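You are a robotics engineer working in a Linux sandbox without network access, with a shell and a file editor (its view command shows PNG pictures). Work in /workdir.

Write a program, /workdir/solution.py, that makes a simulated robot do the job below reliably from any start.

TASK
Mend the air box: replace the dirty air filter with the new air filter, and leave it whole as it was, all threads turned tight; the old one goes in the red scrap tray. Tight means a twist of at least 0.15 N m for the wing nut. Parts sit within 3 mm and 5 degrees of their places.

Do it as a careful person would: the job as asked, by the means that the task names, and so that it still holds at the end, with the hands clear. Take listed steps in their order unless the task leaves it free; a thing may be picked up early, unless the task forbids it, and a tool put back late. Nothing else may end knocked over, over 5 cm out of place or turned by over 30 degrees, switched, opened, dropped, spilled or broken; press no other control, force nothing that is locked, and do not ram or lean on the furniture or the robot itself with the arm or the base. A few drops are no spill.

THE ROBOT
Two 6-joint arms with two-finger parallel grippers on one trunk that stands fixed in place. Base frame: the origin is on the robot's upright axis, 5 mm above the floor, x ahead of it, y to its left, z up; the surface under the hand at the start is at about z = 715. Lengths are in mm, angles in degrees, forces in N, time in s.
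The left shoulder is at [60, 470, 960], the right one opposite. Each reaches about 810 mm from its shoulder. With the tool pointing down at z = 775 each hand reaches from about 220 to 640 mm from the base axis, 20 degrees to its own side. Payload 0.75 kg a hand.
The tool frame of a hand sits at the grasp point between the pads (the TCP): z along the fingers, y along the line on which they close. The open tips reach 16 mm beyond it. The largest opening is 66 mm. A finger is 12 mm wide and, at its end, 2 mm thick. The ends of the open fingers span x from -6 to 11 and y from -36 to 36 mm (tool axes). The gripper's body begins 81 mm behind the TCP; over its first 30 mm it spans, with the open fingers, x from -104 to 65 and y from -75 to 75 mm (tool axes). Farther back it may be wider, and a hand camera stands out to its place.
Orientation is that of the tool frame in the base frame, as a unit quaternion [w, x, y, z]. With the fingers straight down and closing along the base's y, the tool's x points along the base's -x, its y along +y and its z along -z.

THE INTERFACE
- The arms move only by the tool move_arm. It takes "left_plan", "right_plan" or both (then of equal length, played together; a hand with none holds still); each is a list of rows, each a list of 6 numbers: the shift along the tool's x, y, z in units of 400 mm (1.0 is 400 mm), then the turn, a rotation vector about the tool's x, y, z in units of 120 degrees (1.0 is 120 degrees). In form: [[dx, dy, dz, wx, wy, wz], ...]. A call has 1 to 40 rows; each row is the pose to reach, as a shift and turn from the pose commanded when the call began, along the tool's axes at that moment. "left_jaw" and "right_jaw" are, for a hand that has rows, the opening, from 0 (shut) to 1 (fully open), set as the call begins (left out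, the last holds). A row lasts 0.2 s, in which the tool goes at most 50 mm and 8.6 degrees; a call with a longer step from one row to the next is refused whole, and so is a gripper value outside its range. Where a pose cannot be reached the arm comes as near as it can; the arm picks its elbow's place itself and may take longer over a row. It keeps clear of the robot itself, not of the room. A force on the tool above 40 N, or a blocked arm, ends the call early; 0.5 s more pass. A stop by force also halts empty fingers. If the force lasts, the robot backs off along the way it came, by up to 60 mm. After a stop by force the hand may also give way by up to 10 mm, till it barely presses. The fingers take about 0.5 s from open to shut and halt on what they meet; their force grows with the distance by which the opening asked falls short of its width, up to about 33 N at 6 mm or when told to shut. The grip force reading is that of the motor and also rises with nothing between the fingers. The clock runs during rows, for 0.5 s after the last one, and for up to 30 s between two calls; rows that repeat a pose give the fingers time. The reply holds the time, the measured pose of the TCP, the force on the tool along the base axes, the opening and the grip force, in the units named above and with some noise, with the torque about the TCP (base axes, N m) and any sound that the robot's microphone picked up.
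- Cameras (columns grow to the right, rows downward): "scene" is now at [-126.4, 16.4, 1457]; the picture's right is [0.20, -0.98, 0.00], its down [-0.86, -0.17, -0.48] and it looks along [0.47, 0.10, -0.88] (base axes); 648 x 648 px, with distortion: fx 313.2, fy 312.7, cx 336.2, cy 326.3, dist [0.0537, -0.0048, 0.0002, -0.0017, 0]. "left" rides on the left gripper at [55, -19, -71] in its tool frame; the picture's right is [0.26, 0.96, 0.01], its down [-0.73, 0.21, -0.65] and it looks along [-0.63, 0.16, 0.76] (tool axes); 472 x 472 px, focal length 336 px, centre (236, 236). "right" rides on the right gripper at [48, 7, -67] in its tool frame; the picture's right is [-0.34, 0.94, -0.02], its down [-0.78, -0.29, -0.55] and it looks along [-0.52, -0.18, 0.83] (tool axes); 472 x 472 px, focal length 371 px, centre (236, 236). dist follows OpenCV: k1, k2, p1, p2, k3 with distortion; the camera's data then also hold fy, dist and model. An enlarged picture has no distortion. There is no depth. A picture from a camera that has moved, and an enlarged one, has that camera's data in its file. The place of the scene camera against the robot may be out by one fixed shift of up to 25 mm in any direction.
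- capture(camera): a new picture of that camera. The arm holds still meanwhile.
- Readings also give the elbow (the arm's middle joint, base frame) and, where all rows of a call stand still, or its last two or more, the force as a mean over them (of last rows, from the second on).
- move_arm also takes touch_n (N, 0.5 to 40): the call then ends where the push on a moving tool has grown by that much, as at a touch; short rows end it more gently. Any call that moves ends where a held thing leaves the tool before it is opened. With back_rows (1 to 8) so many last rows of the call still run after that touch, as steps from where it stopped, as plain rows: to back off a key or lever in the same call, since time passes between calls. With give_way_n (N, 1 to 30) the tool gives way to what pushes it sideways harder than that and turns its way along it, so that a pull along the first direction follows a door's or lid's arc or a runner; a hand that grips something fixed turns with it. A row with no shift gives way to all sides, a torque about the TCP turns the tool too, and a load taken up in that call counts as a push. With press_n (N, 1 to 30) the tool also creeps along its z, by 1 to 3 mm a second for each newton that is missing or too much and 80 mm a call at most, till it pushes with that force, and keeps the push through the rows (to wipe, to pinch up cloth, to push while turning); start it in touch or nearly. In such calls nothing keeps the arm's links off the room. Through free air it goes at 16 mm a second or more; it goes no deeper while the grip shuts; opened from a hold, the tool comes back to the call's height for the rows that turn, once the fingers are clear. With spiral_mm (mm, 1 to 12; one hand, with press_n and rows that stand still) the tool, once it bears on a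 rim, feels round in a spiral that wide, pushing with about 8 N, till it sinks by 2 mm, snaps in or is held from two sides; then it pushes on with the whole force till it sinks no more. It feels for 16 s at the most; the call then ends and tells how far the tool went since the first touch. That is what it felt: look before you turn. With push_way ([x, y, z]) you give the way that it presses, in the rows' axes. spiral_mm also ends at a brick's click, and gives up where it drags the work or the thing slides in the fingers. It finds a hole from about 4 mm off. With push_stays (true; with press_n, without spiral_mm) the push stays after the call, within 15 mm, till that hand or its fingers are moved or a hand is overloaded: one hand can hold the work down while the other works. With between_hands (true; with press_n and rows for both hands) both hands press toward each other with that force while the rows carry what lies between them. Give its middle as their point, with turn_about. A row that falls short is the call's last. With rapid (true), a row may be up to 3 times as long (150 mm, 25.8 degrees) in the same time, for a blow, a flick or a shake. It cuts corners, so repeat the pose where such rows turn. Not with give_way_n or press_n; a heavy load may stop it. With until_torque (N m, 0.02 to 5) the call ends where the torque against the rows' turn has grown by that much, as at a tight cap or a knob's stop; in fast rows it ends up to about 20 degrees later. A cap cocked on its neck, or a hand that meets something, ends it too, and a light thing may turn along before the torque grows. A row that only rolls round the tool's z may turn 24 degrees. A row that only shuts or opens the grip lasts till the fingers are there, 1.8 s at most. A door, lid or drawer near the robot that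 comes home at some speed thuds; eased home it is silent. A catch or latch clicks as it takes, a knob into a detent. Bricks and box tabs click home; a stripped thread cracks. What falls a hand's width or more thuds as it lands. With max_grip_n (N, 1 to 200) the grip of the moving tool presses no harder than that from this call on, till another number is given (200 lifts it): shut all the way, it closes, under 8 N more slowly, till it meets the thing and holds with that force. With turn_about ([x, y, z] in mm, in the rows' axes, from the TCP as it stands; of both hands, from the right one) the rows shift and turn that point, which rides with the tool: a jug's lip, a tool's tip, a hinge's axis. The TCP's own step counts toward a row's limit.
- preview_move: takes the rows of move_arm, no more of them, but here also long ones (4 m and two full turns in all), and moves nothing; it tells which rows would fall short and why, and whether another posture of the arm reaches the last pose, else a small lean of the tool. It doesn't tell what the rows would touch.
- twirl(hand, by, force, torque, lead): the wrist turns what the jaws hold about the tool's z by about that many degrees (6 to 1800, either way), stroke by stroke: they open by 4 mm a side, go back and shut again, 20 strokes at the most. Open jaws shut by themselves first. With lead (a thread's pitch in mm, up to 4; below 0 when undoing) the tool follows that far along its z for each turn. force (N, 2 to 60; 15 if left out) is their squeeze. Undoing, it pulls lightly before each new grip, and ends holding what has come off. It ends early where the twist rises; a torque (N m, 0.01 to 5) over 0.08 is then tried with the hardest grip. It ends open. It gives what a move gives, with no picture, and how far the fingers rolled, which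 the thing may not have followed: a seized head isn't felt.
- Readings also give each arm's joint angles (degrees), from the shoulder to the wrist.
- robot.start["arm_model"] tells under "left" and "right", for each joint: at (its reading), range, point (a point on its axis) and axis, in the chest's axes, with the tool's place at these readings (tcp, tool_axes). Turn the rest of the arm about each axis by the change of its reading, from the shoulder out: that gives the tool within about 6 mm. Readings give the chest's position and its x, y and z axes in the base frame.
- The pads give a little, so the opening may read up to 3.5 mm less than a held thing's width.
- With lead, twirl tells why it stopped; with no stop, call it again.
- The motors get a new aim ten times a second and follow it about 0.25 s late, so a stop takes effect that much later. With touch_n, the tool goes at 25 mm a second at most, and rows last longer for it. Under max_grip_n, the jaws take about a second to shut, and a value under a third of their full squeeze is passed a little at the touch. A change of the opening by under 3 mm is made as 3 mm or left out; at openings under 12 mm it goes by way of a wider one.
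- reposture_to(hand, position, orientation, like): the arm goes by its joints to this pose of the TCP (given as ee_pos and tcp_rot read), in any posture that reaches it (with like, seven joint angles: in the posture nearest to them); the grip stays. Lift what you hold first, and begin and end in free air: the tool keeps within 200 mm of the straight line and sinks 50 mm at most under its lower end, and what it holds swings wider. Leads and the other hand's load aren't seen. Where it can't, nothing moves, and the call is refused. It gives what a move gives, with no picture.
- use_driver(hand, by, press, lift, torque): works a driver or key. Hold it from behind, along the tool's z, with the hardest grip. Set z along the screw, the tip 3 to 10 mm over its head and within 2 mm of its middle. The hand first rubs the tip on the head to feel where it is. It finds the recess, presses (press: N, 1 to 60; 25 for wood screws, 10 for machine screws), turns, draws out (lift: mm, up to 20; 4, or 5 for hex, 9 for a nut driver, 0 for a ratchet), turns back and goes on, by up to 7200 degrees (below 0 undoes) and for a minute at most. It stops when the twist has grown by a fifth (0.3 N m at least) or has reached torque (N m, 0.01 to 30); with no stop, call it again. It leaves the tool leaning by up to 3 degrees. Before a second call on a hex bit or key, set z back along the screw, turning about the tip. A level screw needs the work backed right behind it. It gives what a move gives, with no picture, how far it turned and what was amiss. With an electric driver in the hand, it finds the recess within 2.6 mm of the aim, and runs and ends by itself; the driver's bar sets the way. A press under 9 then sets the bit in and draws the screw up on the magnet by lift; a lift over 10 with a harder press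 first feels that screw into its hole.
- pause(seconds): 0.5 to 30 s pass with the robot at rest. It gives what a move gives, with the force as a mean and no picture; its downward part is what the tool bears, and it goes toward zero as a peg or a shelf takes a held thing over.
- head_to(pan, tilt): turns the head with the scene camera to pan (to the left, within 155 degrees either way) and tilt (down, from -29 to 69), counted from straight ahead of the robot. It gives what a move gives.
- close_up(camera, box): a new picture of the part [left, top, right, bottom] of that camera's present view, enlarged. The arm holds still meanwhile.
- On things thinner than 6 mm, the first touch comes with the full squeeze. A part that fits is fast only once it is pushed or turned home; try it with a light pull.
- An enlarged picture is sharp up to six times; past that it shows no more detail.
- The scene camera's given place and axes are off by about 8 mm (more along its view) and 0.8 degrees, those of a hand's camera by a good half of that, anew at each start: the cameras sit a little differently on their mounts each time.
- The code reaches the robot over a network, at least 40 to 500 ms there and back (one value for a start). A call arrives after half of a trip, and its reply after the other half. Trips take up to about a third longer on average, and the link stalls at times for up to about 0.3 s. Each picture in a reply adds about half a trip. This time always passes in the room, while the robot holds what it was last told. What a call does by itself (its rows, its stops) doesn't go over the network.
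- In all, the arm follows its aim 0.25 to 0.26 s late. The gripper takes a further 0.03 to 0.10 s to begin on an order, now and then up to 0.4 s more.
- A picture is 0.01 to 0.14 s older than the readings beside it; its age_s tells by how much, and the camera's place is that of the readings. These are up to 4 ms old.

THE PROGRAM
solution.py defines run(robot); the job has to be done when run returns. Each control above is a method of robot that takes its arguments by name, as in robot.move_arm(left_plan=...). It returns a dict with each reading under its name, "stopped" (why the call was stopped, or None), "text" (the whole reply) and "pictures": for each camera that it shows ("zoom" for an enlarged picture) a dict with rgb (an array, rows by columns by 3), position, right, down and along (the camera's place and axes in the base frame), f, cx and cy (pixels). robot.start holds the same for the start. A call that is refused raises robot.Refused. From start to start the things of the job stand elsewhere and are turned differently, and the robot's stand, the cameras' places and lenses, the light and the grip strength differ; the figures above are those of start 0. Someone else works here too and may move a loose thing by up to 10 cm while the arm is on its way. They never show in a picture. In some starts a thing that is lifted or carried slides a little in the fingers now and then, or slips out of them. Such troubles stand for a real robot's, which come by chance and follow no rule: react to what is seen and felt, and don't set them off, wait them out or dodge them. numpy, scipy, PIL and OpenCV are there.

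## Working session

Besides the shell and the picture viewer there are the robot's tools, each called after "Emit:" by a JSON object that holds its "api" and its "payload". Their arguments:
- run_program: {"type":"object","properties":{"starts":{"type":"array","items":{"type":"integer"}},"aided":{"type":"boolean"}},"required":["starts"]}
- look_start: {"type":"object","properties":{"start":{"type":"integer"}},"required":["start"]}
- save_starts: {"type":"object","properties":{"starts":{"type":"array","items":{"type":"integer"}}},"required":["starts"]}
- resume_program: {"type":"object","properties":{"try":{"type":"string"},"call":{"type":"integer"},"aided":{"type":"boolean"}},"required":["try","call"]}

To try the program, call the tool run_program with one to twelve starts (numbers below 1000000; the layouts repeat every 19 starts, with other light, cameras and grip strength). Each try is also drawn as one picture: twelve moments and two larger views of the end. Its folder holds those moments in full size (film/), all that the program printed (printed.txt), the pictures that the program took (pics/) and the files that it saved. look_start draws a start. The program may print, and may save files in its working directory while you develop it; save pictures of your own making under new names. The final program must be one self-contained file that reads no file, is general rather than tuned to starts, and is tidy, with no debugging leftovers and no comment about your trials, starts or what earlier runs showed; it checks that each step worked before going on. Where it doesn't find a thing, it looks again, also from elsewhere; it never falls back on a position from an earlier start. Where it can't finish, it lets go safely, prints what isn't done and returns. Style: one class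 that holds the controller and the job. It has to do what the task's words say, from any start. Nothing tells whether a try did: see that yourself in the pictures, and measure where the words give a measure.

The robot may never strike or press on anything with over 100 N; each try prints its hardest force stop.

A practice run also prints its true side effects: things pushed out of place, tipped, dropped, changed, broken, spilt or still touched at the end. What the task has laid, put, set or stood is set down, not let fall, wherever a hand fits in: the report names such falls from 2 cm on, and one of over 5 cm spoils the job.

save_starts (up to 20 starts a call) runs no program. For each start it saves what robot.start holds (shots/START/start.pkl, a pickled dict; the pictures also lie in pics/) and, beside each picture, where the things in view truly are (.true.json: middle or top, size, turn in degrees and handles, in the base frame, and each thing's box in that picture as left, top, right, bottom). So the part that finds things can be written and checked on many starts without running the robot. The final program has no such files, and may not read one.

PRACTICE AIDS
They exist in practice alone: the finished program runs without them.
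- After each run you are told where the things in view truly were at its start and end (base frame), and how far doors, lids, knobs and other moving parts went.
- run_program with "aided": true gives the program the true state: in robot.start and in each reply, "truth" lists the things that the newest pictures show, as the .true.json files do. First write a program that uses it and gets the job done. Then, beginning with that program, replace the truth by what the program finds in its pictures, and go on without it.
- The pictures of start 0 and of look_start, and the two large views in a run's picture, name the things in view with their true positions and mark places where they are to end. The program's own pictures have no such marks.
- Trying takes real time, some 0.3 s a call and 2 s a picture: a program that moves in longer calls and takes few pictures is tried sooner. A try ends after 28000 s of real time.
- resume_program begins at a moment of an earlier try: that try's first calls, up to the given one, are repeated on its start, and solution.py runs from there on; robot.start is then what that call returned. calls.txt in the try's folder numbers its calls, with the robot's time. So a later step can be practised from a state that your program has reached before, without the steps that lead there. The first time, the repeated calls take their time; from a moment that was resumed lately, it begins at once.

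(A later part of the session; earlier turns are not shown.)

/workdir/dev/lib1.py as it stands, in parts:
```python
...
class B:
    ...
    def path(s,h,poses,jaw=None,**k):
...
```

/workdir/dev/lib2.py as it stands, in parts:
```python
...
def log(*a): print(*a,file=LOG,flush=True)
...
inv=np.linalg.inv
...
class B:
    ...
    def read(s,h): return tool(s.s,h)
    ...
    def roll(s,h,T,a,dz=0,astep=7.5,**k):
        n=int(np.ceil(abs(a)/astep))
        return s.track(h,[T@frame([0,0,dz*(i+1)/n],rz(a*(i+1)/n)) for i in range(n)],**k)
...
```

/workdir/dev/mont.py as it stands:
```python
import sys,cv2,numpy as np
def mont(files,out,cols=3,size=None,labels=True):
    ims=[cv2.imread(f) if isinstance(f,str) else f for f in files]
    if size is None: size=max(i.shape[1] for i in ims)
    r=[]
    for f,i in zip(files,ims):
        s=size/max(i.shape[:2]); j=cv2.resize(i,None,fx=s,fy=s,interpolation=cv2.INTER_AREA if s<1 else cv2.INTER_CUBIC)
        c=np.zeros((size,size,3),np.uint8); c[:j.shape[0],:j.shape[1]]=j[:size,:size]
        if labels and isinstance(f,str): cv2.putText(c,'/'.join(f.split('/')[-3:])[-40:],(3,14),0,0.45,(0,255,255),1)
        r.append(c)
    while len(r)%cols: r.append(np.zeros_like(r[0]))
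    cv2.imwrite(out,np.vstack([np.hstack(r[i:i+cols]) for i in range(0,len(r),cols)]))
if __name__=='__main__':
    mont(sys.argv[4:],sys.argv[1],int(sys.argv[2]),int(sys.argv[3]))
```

View /workdir/dev/m1.png

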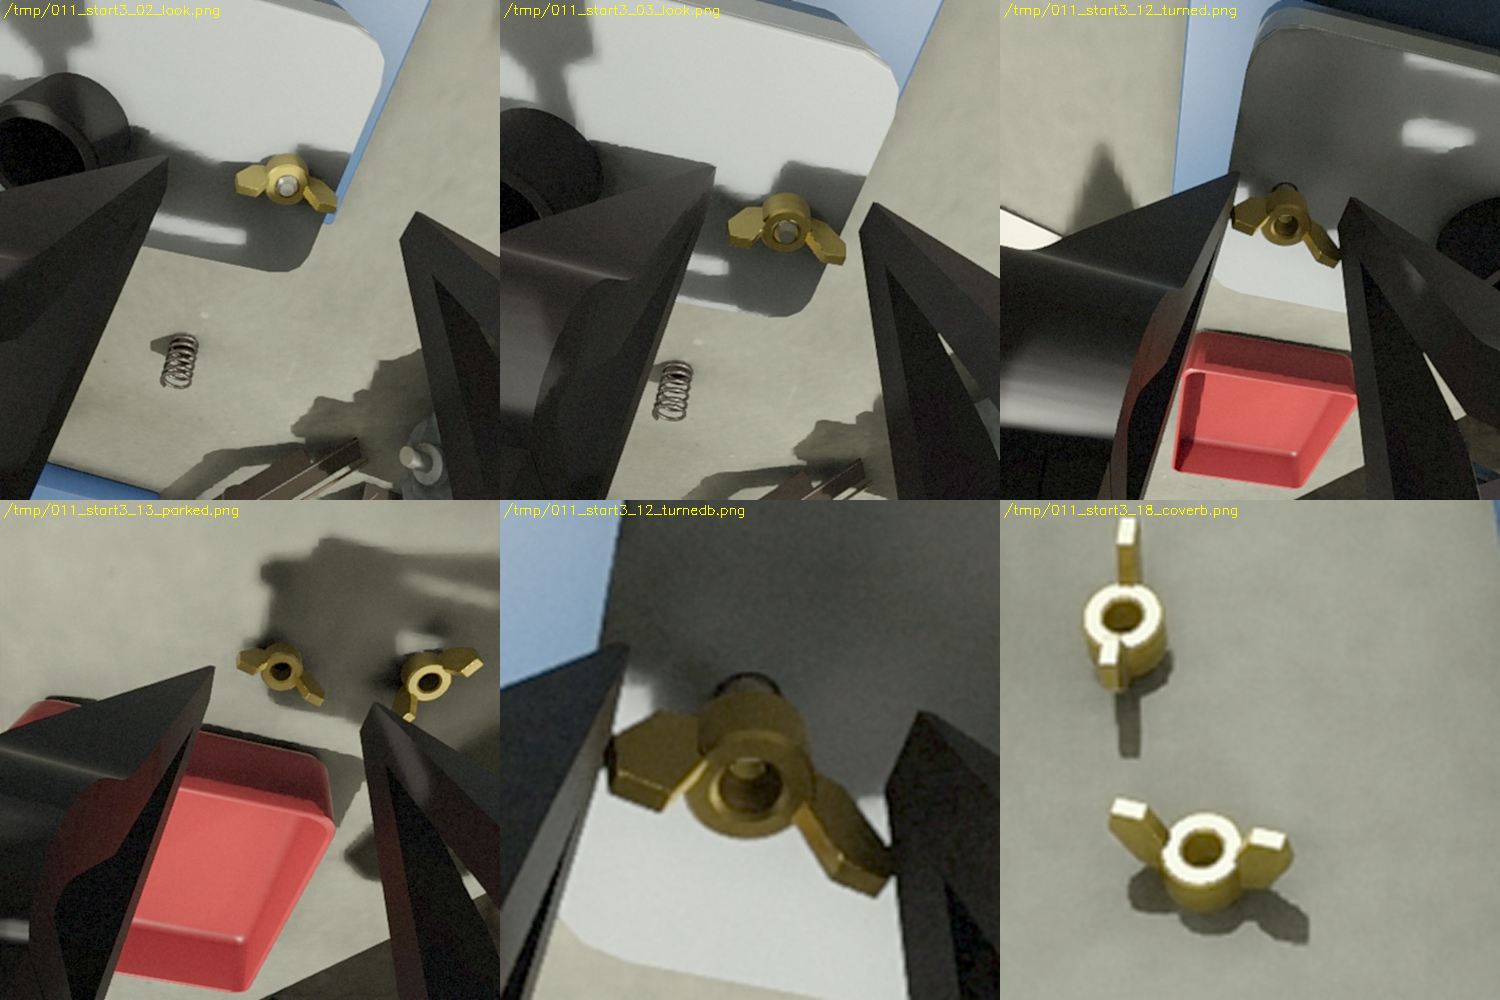

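```bash
mkdir -p /workdir/src; cd /workdir; cat > src/a_vision.py <<'E'
"""Replace the air filter of an air box with two soft arms.

Things are known by their shape: a model is a list of convex parts whose outlines are matched to
edges in the pictures. Poses are 4x4 matrices in the base frame, in mm; angles are in degrees.
"""
import itertools
from types import SimpleNamespace

import cv2
import numpy as np
from numpy.linalg import inv, norm
from scipy.spatial.transform import Rotation


# ---------------------------------------------------------------- geometry

def shift(x=0.0, y=0.0, z=0.0):
    pose = np.eye(4)
    pose[:3, 3] = x, y, z
    return pose


def turn(x=0.0, y=0.0, z=0.0):
    """The turn by a rotation vector."""
    pose = np.eye(4)
    pose[:3, :3] = cv2.Rodrigues(np.radians([x, y, z]))[0]
    return pose


def frame(position, axes):
    pose = shift(*position)
    pose[:3, :3] = Rotation.from_matrix(np.asarray(axes)[:3, :3]).as_matrix()
    return pose


def apply(pose, points):
    return np.asarray(points, float) @ pose[:3, :3].T + pose[:3, 3]


def turn_of(pose):
    return Rotation.from_matrix(pose[:3, :3]).as_rotvec(degrees=True)


def yaw_of(pose):
    return np.degrees(np.arctan2(pose[1, 0], pose[0, 0]))


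def tilt_of(pose):
    return np.degrees(np.arccos(np.clip(pose[2, 2], -1, 1)))


def level(pose):
    return shift(*pose[:3, 3]) @ turn(z=yaw_of(pose))


def nudged(pose, change, pivot=None):
    """The pose shifted by change[:3] and turned by change[3:] about a pivot, all in base axes."""
    pivot = pose[:3, 3] if pivot is None else pivot
    return shift(*(pivot + change[:3])) @ turn(*change[3:]) @ shift(*-pivot) @ pose


def blend(first, second, part):
    return nudged(first, part * np.r_[second[:3, 3] - first[:3, 3], turn_of(second @ inv(first))])


def apart(first, second):
    """The level distance between two poses."""
    return norm(first[:2, 3] - second[:2, 3])


def wrap(angle, period=360):
    return (angle + period / 2) % period - period / 2


# ---------------------------------------------------------------- shapes

LIGHT, DARK, BLUE, YELLOW, RED, CONTRAST = range(6)


def prism(half_length, half_width, radius, bottom, top, x=0.0):
    """Corner points of an upright prism over a rounded rectangle."""
    angles = np.radians((np.arange(4)[:, None] * 90 + np.linspace(0.01, 89.99, 7)).ravel())
    rays = np.c_[np.cos(angles), np.sin(angles)]
    ring = np.sign(rays) * [half_length - radius, half_width - radius] + radius * rays + [x, 0]
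    return np.array([[*point, z] for z in (bottom, top) for point in ring])


def wing(side):
    profile = ((5.6, 2.0), (11.5, 5.0), (15.5, 12.5), (15.0, 17.0), (9.5, 17.0), (5.6, 8.0))
    return np.array([[side * x, y, z] for x, z in profile for y in (-1.5, 1.5)])


def placed(model, pose, cue=True):
    """The model moved to a pose; without cue it only hides what lies behind it."""
    return [(apply(pose, points), look if cue else None, layer) for points, look, layer in model]


# A part is (corner points, how it stands out from what is behind it, layer).
# It hides the outlines of the other parts up to its own layer.
BASE = [(prism(110, 60, 1, 0, 8), BLUE, 0), (prism(82, 43, 14, 8, 40), None, 1)]
RIM = [(prism(79, 40, 11, 40, 40), DARK, 2)]
STUD = [(np.vstack([prism(2.5, 2.5, 2.5, 83, 90.3), prism(1.8, 1.8, 1.8, 91, 91)]), CONTRAST, 7),
        (prism(3, 3, 3, 81, 82.5), None, 7)]
FILTER = [(prism(45.5, 23.5, 23.5, 0, 5), RED, 3), (prism(43, 21, 21, 5, 51), None, 3),
          (prism(45.5, 23.5, 23.5, 51, 56), RED, 4)]
COVER = [(prism(82, 43, 14, 0, 40), None, 5), (prism(82, 43, 14, 40, 40), CONTRAST, 6),
         (prism(14, 14, 14, 40, 66), DARK, 9)]
NUT = [(prism(7, 7, 7, 0, 8), YELLOW, 8), (wing(1), YELLOW, 8), (wing(-1), YELLOW, 8)]
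TRAY = [(prism(80, 60, 10, 0, 35), RED, 0)]


# ---------------------------------------------------------------- vision

def picture(data):
    """A camera's picture with one plane for each way in which a part can stand out."""
    red, green, blue = cv2.GaussianBlur(np.float32(data["rgb"]), (0, 0), 1.0).transpose(2, 0, 1)
    total = red + green + blue + 30
    light = np.log(total)
    planes = [light, -light, 3 * (blue - red) / total, 2 * (red + green - 2 * blue) / total,
              3 * (red - green) / total, light]
    axes = np.transpose([data["right"], data["down"], data["along"]])
    return SimpleNamespace(planes=planes, pose=frame(data["position"], axes), focal=data["f"],
                           centre=np.array([data["cx"], data["cy"]]) - 0.5, clear=np.ones_like(light))


def project(pic, points):
    seen = apply(inv(pic.pose), points)
    return seen[..., :2] / np.maximum(seen[..., 2:], 1.0) * pic.focal + pic.centre


def sample(plane, pixels):
    """Values of a plane at pixels of any shape; zero outside of the picture."""
    flat = np.float32(pixels).reshape(-1, 2)
    rows = np.resize(flat, (len(flat) // 1024 + 1, 1024, 2))
    return cv2.remap(plane, rows, None, cv2.INTER_LINEAR).ravel()[:len(flat)].reshape(pixels.shape[:-1])


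def outline(model, eye, count=90):
    """Points on the visible outlines of a model, the outlines' directions there, and their cues."""
    facing = Rotation.align_vectors([[0, 0, 1]], [-eye / norm(eye)])[0].as_matrix()

    def flatten(points):
        rays = (points - eye) @ facing.T
        return np.float32(rays[:, :2] / np.maximum(rays[:, 2:], 1.0) * norm(eye))

    rings = [points[cv2.convexHull(flatten(points), returnPoints=False).ravel()] for points, _, _ in model]
    flats = [flatten(ring) for ring in rings]
    found = []
    for ring, flat, (_, cue, layer) in zip(rings, flats, model):
        if cue is None:
            continue
        lengths = norm(np.roll(flat, -1, 0) - flat, axis=1)
        ends = np.cumsum(lengths)
        number = int(min(count, 12 + ends[-1] * count / 300))
        marks = (np.arange(number) + 0.5) / number * ends[-1]
        side = np.searchsorted(ends, marks)
        ways = (np.roll(ring, -1, 0) - ring)[side]
        points = ring[side] + ways * (1 - (ends[side] - marks) / lengths[side])[:, None]
        covers = [other for other, part in zip(flats, model) if other is not flat and part[2] >= layer]
        keep = np.array([all(cv2.pointPolygonTest(other, spot.tolist(), True) < -0.7 for other in covers)
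                         for spot in flatten(points)])
        found.append((points[keep], (ways / norm(ways, axis=1)[:, None])[keep], np.full(keep.sum(), cue)))
    return [np.concatenate(column) for column in zip(*found)]


def traced(pic, model, pose, count=90):
    """The outline at a pose: its points, their pixels, the outward normals there and the cues."""
    eye = apply(inv(pose), pic.pose[:3, 3])
    points, ways, cues = model if isinstance(model, tuple) else outline(model, eye, count)
    pixels = project(pic, apply(pose, points))
    along = project(pic, apply(pose, points + 0.1 * ways)) - pixels
    normals = along[:, ::-1] * [1, -1] / (norm(along, axis=1)[:, None] + 1e-9)
    return points, pixels, normals, cues


def steps(pic, cues, inside, outside):
    """How much more the inside pixels show each cue than the outside ones; cues go by the first axis."""
    result = np.zeros(inside.shape[:-1], np.float32)
    for cue in np.unique(cues):
        step = sample(pic.planes[cue], inside[cues == cue]) - sample(pic.planes[cue], outside[cues == cue])
        result[cues == cue] = abs(step) if cue == CONTRAST else step
    return result


def nearest_edges(pic, model, pose, reach):
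    """For each outline point in view: the best edge within reach, with its normal and weight."""
    points, pixels, normals, cues = traced(pic, model, pose)
    seen = sample(pic.clear, pixels - 4 * normals) * sample(pic.clear, pixels + 4 * normals) > 0.99
    points, pixels, normals, cues = points[seen], pixels[seen], normals[seen], cues[seen]
    offsets = np.arange(-reach - 1, reach + 2)
    across = normals[:, None, None]
    spots = pixels[:, None, None] + across * offsets[:, None, None] + across[..., ::-1] * [[-2, 2], [0, 0], [2, -2]]
    slope = steps(pic, cues, spots - across, spots + across).mean(2)
    slope *= (sample(pic.clear, spots - across) * sample(pic.clear, spots + across)).min(2) > 0.99
    middle = slope[:, 1:-1]
    peaks = (middle >= slope[:, :-2]) & (middle > slope[:, 2:])
    merit = peaks * np.tanh(middle / 0.25) * np.exp(-0.5 * (offsets[1:-1] / reach) ** 2)
    rows, best = np.arange(len(merit)), merit.argmax(1)
    before, peak, after = (slope[rows, best + k] for k in range(3))
    offset = offsets[best + 1] + np.clip(0.5 * (before - after) / np.minimum(before - 2 * peak + after, -1e-6), -1, 1)
    return points, pixels + normals * offset[:, None], normals, np.clip((merit[rows, best] - 0.08) / 0.24, 0, 1)


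def fit(pic, model, guess, doubt, reaches=(12, 8, 5, 3, 3), pivot=None):
    """Refine a pose; doubt is the guess's error in x, y, z and about them.

    Returns the pose and the share of the outline in view that lies on an edge.
    """
    change, prior = np.zeros(6), np.diag(np.array(doubt, float) ** -2)
    for reach in reaches:
        points, edges, normals, weights = nearest_edges(pic, model, nudged(guess, change, pivot), reach)
        if len(points) < 6:
            return guess, 0.0

        def misses(trial):
            return ((project(pic, apply(nudged(guess, trial, pivot), points)) - edges) * normals).sum(1)

        for round_ in range(4):
            miss = misses(change)
            slopes = np.array([misses(change + 1e-3 * unit) - miss for unit in np.eye(6)]) / 1e-3
            spread = max(reach / (2 + round_), 1.0)
            trust = weights / (1 + (miss / spread) ** 2) ** 2 / spread ** 2
            change -= np.linalg.solve(slopes * trust @ slopes.T + prior, slopes @ (trust * miss) + prior @ change)
    return nudged(guess, change, pivot), ((abs(misses(change)) < 1.8) * weights).sum() / (len(points) + 2)


def search(pic, model, guesses, span, step, keep=4):
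    """The most likely few poses among the guesses shifted level by up to span."""
    line = np.arange(-(span // step), span // step + 1) * step
    shifts = np.array([[x, y, 0.0] for x in line for y in line])
    ranked = []
    for guess in guesses:
        points, _, normals, cues = traced(pic, model, guess, 36)
        points = apply(guess, points)
        pixels = project(pic, points[:, None] + shifts)
        gap = np.maximum(0.8 * step * pic.focal / norm(points - pic.pose[:3, 3], axis=1), 1.5)
        inside, outside = (pixels + sign * (normals * gap[:, None])[:, None] for sign in (-1, 1))
        seen = sample(pic.clear, inside) * sample(pic.clear, outside) > 0.99
        merit = np.tanh(steps(pic, cues, inside, outside) / 0.4) * np.where(cues == CONTRAST, 0.5, 1)[:, None]
        scores = (merit * seen).sum(0) / (seen.sum(0) + 0.2 * len(points))
        ranked += [(scores[k], shift(*shifts[k]) @ guess) for k in np.argsort(-scores)[:6 * keep]]
    chosen = []
    for _, pose in sorted(ranked, key=lambda entry: -entry[0]):
        if all(norm((pose - other)[:3, 3]) > 2.5 * step or norm(turn_of(pose @ inv(other))) > 25 for other in chosen):
            chosen.append(pose)
            if len(chosen) == keep:
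                break
    return chosen
E
cat > dev/vt.py <<'E'
import sys,pickle,json,glob,time; sys.path[:0]=['/workdir/dev','/workdir/src']
from a_vision import *
from mont import mont
np.set_printoptions(precision=2,suppress=True,linewidth=200)
def draw(pic,model,T,k=1,gamma=0.6,im=None,col=(0,255,0)):
    if im is None: im=cv2.resize((255*(pic.rgb[...,::-1]/255.)**gamma).astype(np.uint8),None,fx=k,fy=k,interpolation=cv2.INTER_CUBIC)
    P,uv,n,c=traced(pic,model,T)
    for u in (uv+.5)*k-.5:
        if abs(u).max()<5000: cv2.circle(im,tuple(np.round(u*16).astype(int)),14,col,-1,cv2.LINE_AA,4)
    return im
def load(f):
    d=pickle.load(open(f,'rb')); p=picture(d['pic']); p.rgb=d['pic']['rgb']; p.st=d['state']; return p
def truth(st,name):
    return [shift(*t['centre'][:2],t['foot_top_z'][0])@turn(z=t['yaw']) for t in (st['truth'] if isinstance(st,dict) else st) if t['name']==name]
def v6(T): return np.r_[T[:3,3],turn_of(T)]
def crop(im,u,h):
    return cv2.getRectSubPix(im,(2*h,2*h),(float(round(u[0])),float(round(u[1]))))
E
cat > dev/t7.py <<'E'
from vt import *
fs=[]
for f,T0 in (('02_look',shift(-64,0,80)),('03_look',shift(-64,0,80)),('12_turned',shift(-64,0,86)),('05_look',shift(-64,0,82))):
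    p=load('/workdir/runs/011_start3/'+f+'.pkl'); T=p.st['box']@T0; t=time.time()
    c=search(p,NUT,[T@turn(z=a) for a in range(-90,90,15)],12,1.5,2)
    T1,q=max((fit(p,NUT,x,[3,3,1,1,1,10],(6,4,3,3)) for x in c),key=lambda x:x[1]); print(f,v6(inv(T)@T1),q,time.time()-t)
    cv2.imwrite('/tmp/'+f+'.png',crop(draw(p,NUT,T1,4),project(p,apply(T1,[0,0,9]))*4,300)); fs.append('/tmp/'+f+'.png')
p=load('/workdir/runs/011_start3/18_cover.pkl')
for i,T in enumerate(truth(p.st,'wing nut')):
    c=search(p,NUT,[T@turn(z=a) for a in range(-90,90,15)],16,1.5,2)
    T1,q=max((fit(p,NUT,x,[3,3,1,1,1,10],(6,4,3,3)) for x in c),key=lambda x:x[1]); print(v6(inv(T)@T1),q)
    cv2.imwrite(f'/tmp/{i}.png',crop(draw(p,NUT,T1,7),project(p,apply(T1,[0,0,9]))*7,300)); fs.append(f'/tmp/{i}.png')
mont(fs,'/workdir/dev/m1.png',3,500)
E
cd dev; python3 t7.py
```

```text
02_look [-1.28  0.01 -0.18  0.1   0.13 -0.94] 0.6226415094339622 0.04260420799255371
03_look [-0.09  1.29 -0.7   0.86  0.14  0.99] 0.6964285714285714 0.03689122200012207
12_turned [  0.62   1.87  -1.5   -0.31   0.46 -12.95] 0.75 0.037241458892822266
05_look [ 0.02 -0.91 -0.93  0.65  0.02 -1.19] 0.6545454545454545 0.03700613975524902
[-5.17 -6.04  0.03 -0.33 -0.04  0.36] 0.6162713681768415
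[ 4.68 -1.44 -0.03  0.12  0.08 -2.97] 0.5621470362553104
```

View /workdir/dev/m1.png

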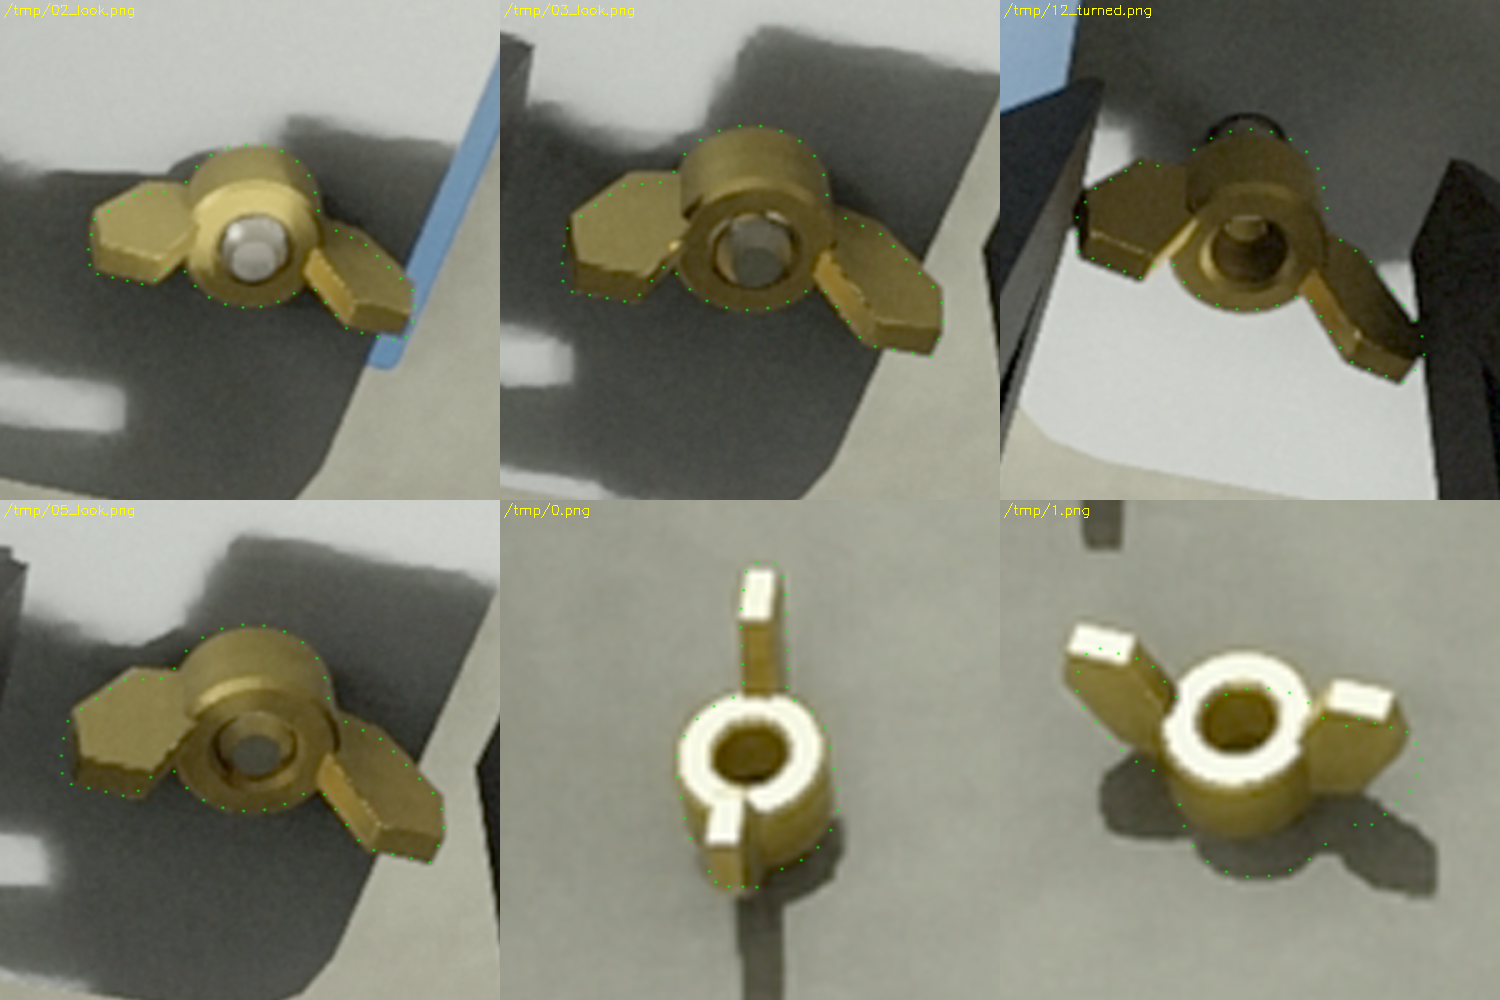

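```bash
cd /workdir; python3 - <<'E'
s=open('src/a_vision.py').read()
a=s.index("def picture(data)"); b=s.index("def project")
s=s[:a]+'''def picture(data):
    """A camera's picture with one plane for each way in which a part can stand out."""
    colours = cv2.split(cv2.GaussianBlur(np.float32(data["rgb"]), (0, 0), 1.0))
    red, green, blue = colours
    total = red + green + blue + 30
    light, glare = np.log(total), np.clip((np.minimum(red, green) - 225) / 25, 0, 1)
    planes = [light, -light, 3 * (blue - red) / total, 2 * (red + green - 2 * blue) / total + 0.5 * glare,
              3 * (red - green) / total, light]
    axes = np.transpose([data["right"], data["down"], data["along"]])
    return SimpleNamespace(colours=colours, planes=planes, pose=frame(data["position"], axes), focal=data["f"],
                           centre=np.array([data["cx"], data["cy"]]) - 0.5, clear=np.ones_like(light))


'''+s[b:]
a=s.index("def nearest_edges"); b=s.index("def fit(")
s=s[:a]+'''def nearest_edges(pic, model, pose, reach):
    """For each outline point in view: the best edge within reach, with its normal and weight."""
    points, pixels, normals, cues = traced(pic, model, pose)
    seen = sample(pic.clear, pixels - 4 * normals) * sample(pic.clear, pixels + 4 * normals) > 0.99
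    points, pixels, normals, cues = points[seen], pixels[seen], normals[seen], cues[seen]
    offsets = np.arange(-reach - 1, reach + 2)
    across = normals[:, None, None]
    spots = pixels[:, None, None] + across * offsets[:, None, None] + across[..., ::-1] * [[-1, 1], [0, 0], [1, -1]]
    slope = norm([(sample(plane, spots - across) - sample(plane, spots + across)).mean(2) for plane in pic.colours],
                 axis=0)
    inside, outside = spots[:, 1:-1] - 3 * across, spots[:, 1:-1] + 3 * across
    middle = slope[:, 1:-1]
    strength = np.tanh(steps(pic, cues, inside, outside).mean(2) / 0.2) * np.clip((middle - 2) / 6, 0, 1)
    strength *= (middle >= slope[:, :-2]) & (middle > slope[:, 2:])
    strength *= (sample(pic.clear, inside) * sample(pic.clear, outside)).min(2) > 0.99
    best = (strength * middle ** 0.2 * np.exp(-0.5 * (offsets[1:-1] / reach) ** 2)).argmax(1)
    rows = np.arange(len(best))
    before, peak, after = (slope[rows, best + k] for k in range(3))
    offset = offsets[best + 1] + np.clip(0.5 * (before - after) / np.minimum(before - 2 * peak + after, -1e-6), -1, 1)
    return points, pixels + normals * offset[:, None], normals, np.clip(2.5 * strength[rows, best] - 0.25, 0, 1)


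'''+s[b:]
open('src/a_vision.py','w').write(s)
E
cat > dev/t8.py <<'E'
from vt import *
from scipy.optimize import least_squares
def model(g):
    r0,r1,hb,th=g[:4]; prof=g[4:].reshape(-1,2)
    w=lambda s:np.array([[s*x,y,z] for x,z in prof for y in (-th,th)])
    return [(np.vstack([prism(r0,r0,r0,0,0),prism(r1,r1,r1,hb,hb)]),YELLOW,8),(w(1),YELLOW,8),(w(-1),YELLOW,8)]
g0=np.array([7,6.6,8,1.4,5.6,2,11.5,5,15.5,12.5,14.5,17,9.5,17,5.6,8.]); g=g0.copy()
D=[]
for r,f,T0 in [('011','02_look',shift(-64,0,80)),('011','03_look',shift(-64,0,80)),('011','05_look',shift(-64,0,82)),('011','07_look',shift(-64,0,84)),('011','10_look',shift(-64,0,86)),('011','08_turned',shift(-64,0,84.5)),('010','02_look',shift(64,0,80)),('010','03_look',shift(64,0,80)),('010','16_look',shift(64,0,82)),('010','18_look',shift(64,0,84)),('010','21_look',shift(64,0,86))]:
    p=load(f'/workdir/runs/{r}_start3/'+f+'.pkl'); T=p.st['box']@T0
    c=search(p,NUT,[T@turn(z=a) for a in range(-90,90,15)],12,1.5,2)
    T1,q=max((fit(p,NUT,x,[3,3,.1,.1,.1,10],(6,4,3,3)) for x in c),key=lambda x:x[1]); D.append([p,T1])
for it in range(4):
    E=[nearest_edges(p,model(g),T,4) for p,T in D]
    def res(g):
        out=[]
        for (p,T),(P,e,n,w) in zip(D,E):
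            hs=[cv2.convexHull(np.float32(project(p,apply(T,x[0])))) for x in model(g)]
            out.append(w*np.array([max(cv2.pointPolygonTest(h,u.tolist(),True) for h in hs) for u in e]))
        return np.r_[np.concatenate(out),(g-g0)*.7]
    g=least_squares(res,g,diff_step=3e-3,loss='soft_l1',f_scale=.7,max_nfev=10).x; qs=[]
    for d in D: d[1],q=fit(d[0],model(g),d[1],[3,3,.03,.1,.1,10],(4,3,3)); qs.append(q)
    print(g,np.array(qs),np.std(res(g)))
fs=[]
for i in (0,1,4,5,7,8):
    p,T1=D[i]; cv2.imwrite(f'/tmp/{i}.png',crop(draw(p,model(g),T1,4),project(p,apply(T1,[0,0,9]))*4,300)); fs.append(f'/tmp/{i}.png')
    print(v6(inv(T1)@fit(p,model(g),T1,[3,3,3,2,2,10],(4,3,3))[0]))
mont(fs,'/workdir/dev/m1.png',3,450)
E
cd dev; python3 t8.py
```

```text
[ 6.68  6.91  8.27  1.5   6.02  0.83 11.25  3.52 15.27 11.19 14.5  16.83  9.39 16.91  5.45  8.07] [0.96 0.91 0.92 0.91 0.94 0.94 0.96 0.94 0.92 0.94 0.94] 0.6865051830955134
[ 6.64  6.88  8.36  1.43  5.9   1.02 11.19  3.23 15.31 10.74 14.53 16.79  9.14 16.95  5.3   8.13] [0.94 0.91 0.91 0.94 0.94 0.94 0.96 0.94 0.94 0.94 0.92] 0.6169474359063222
[ 6.65  6.89  8.33  1.42  5.88  1.06 11.12  3.11 15.34 10.74 14.53 16.76  9.16 16.97  5.25  8.15] [0.94 0.91 0.91 0.94 0.94 0.94 0.92 0.94 0.94 0.92 0.92] 0.6050290729308345
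[ 6.65  6.89  8.32  1.41  5.88  1.04 11.12  3.07 15.37 10.77 14.48 16.82  9.16 16.94  5.24  8.15] [0.94 0.91 0.91 0.94 0.96 0.94 0.92 0.94 0.94 0.92 0.92] 0.6063403706727434
[-0.02 -0.28  0.51 -0.18  1.    0.52]
[ 0.11 -0.3   0.47 -0.08  0.23  0.23]
[-0.06 -0.01 -0.04 -0.23  0.27  0.11]
[ 0.24 -0.33 -0.61  0.26 -0.29  0.27]
[-0.11  0.2  -0.26  0.27  0.52  0.4 ]
[ 0.08  0.03 -0.02  0.12 -0.52 -0.19]
```

View /workdir/dev/m1.png

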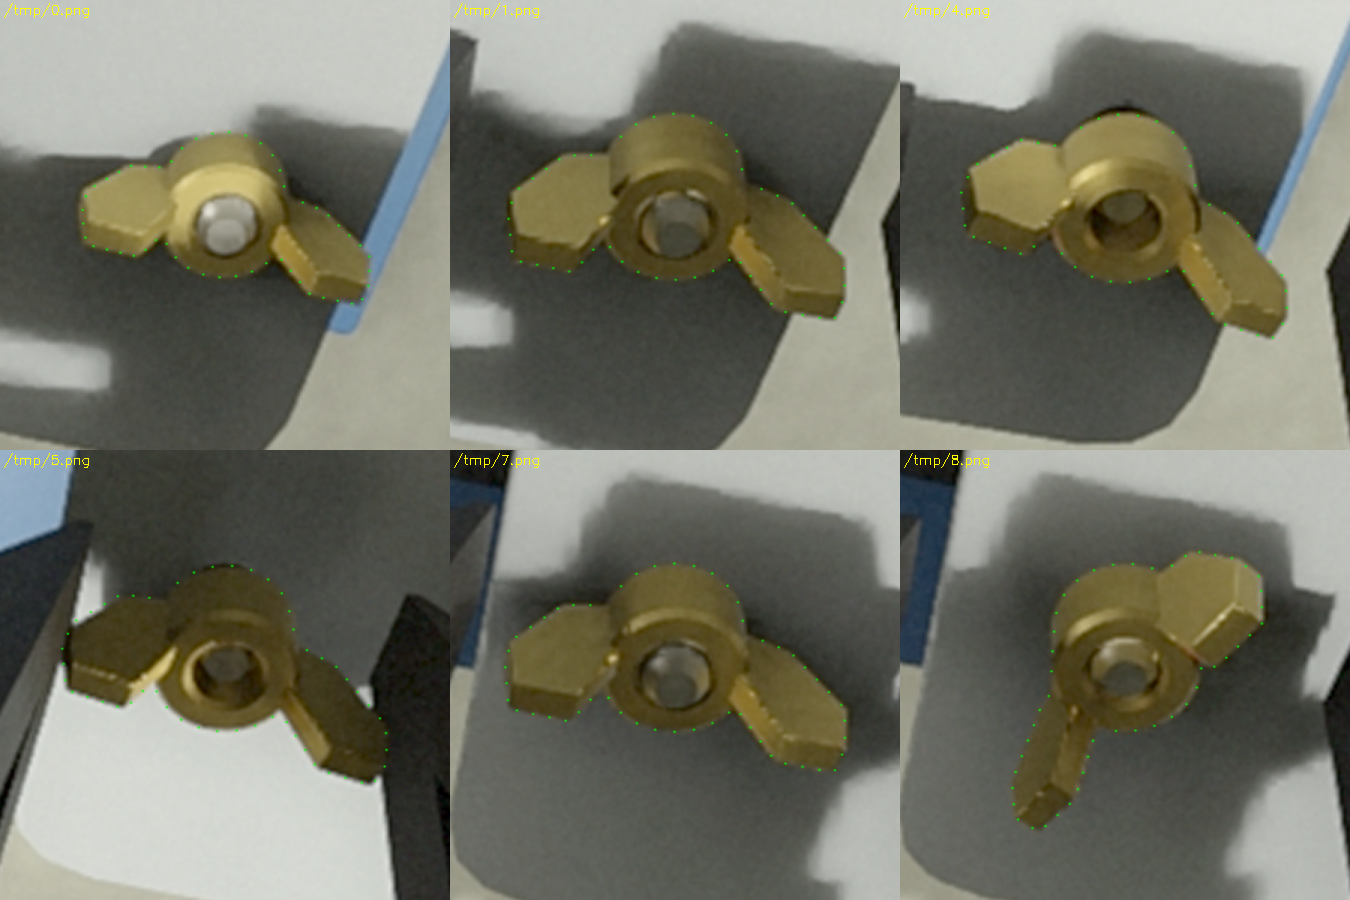

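```bash
cd /workdir; python3 - <<'E'
s=open('src/a_vision.py').read()
s=s.replace("((5.6, 2.0), (11.5, 5.0), (15.5, 12.5), (15.0, 17.0), (9.5, 17.0), (5.6, 8.0))","((5.9, 1.0), (11.1, 3.1), (15.4, 10.8), (14.5, 16.9), (9.2, 16.9), (5.3, 8.1))").replace("for y in (-1.5, 1.5)","for y in (-1.4, 1.4)").replace("prism(7, 7, 7, 0, 8)","prism(6.8, 6.8, 6.8, 0.2, 8.4)")
open('src/a_vision.py','w').write(s)
E
ls runs/009_start3/*.pkl | xargs -n1 basename | tr '\n' ' '
cat >> dev/vt.py <<'E'
def fmask(p,h='left'):
    w=p.st[h+'_opening']/2
    for sg in (1,-1):
        P=[[x,sg*(w+y),z] for z,xs,ys in ((17,(-1,11),(-.5,3)),(-40,(-20,24),(-.5,30))) for x in xs for y in ys]+[[-30,sg*(w+y),-62] for y in (-.5,60)]
        cv2.fillConvexPoly(p.clear,cv2.convexHull(project(p,apply(p.st['tool'],P)).astype(np.int32)),0)
E
cat > dev/t9.py <<'E'
from vt import *
fs=[]
def do(f,model,T,doubt,span=12,step=3,yaws=(-6,0,6),hand=True):
    p=load('/workdir/runs/011_start3/'+f+'.pkl'); T=T(p)
    if hand: fmask(p)
    c=search(p,model,[T@turn(z=a) for a in yaws],span,step,3)
    T1,q=max((fit(p,model,x,doubt) for x in c),key=lambda x:x[1]); print(f,v6(inv(T)@T1),q)
    cv2.imwrite('/tmp/'+f+'.png',draw(p,model,T1,2)); fs.append('/tmp/'+f+'.png')
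D=[5,5,5,2,2,5]; box=lambda p:p.st['box']
ST=placed(STUD,shift(64))+placed(STUD,shift(-64))
do('19_open',BASE+RIM+ST+placed(FILTER,shift(z=14)),box,D)
do('22_old',FILTER,lambda p:box(p)@shift(z=81),D)
do('17_cover',COVER,lambda p:box(p)@shift(z=108),D)
do('27_empty',BASE+RIM+ST,box,D)
do('24_tray',TRAY,lambda p:truth(p.st,'red scrap tray')[0],[5,5,5,.5,.5,5],24,hand=False)
do('15_look',BASE+placed(COVER,shift(z=40))+ST,box,D)
mont(fs,'/workdir/dev/m1.png',3,660)
E
cd dev; python3 t9.py
```

```text
00_cal.pkl 01_look.pkl 02_look.pkl 03_look.pkl 04_turned.pkl 05_look.pkl 06_turned.pkl 07_look.pkl 08_turned.pkl 09_look.pkl 10_turned.pkl 11_off.pkl 12_look.pkl 13_on.pkl 14_turned.pkl 15_turned.pkl 16_turned.pkl 17_look.pkl 18_look.pkl 19_look.pkl 20_turned.pkl 21_more.pkl 22_more.pkl 23_more.pkl 24_more.pkl 25_more.pkl 26_more.pkl 19_open [-3.14  2.58 -2.08  0.45  0.69 -0.52] 0.87092656
22_old [ 0.63  0.65 -0.6   0.65  0.2  -0.52] 0.86175555
17_cover [ 2.94 -3.23  1.81 -2.08 -1.2  -1.07] 0.8336249
27_empty [-0.87  0.48  0.53 -0.93 -0.74  0.18] 0.6728972
24_tray [-5.66  7.    0.23 -1.65  0.19  0.54] 0.8790368
15_look [ 0.21 -0.52 -0.24 -0.5  -0.17  0.17] 0.6760563
```

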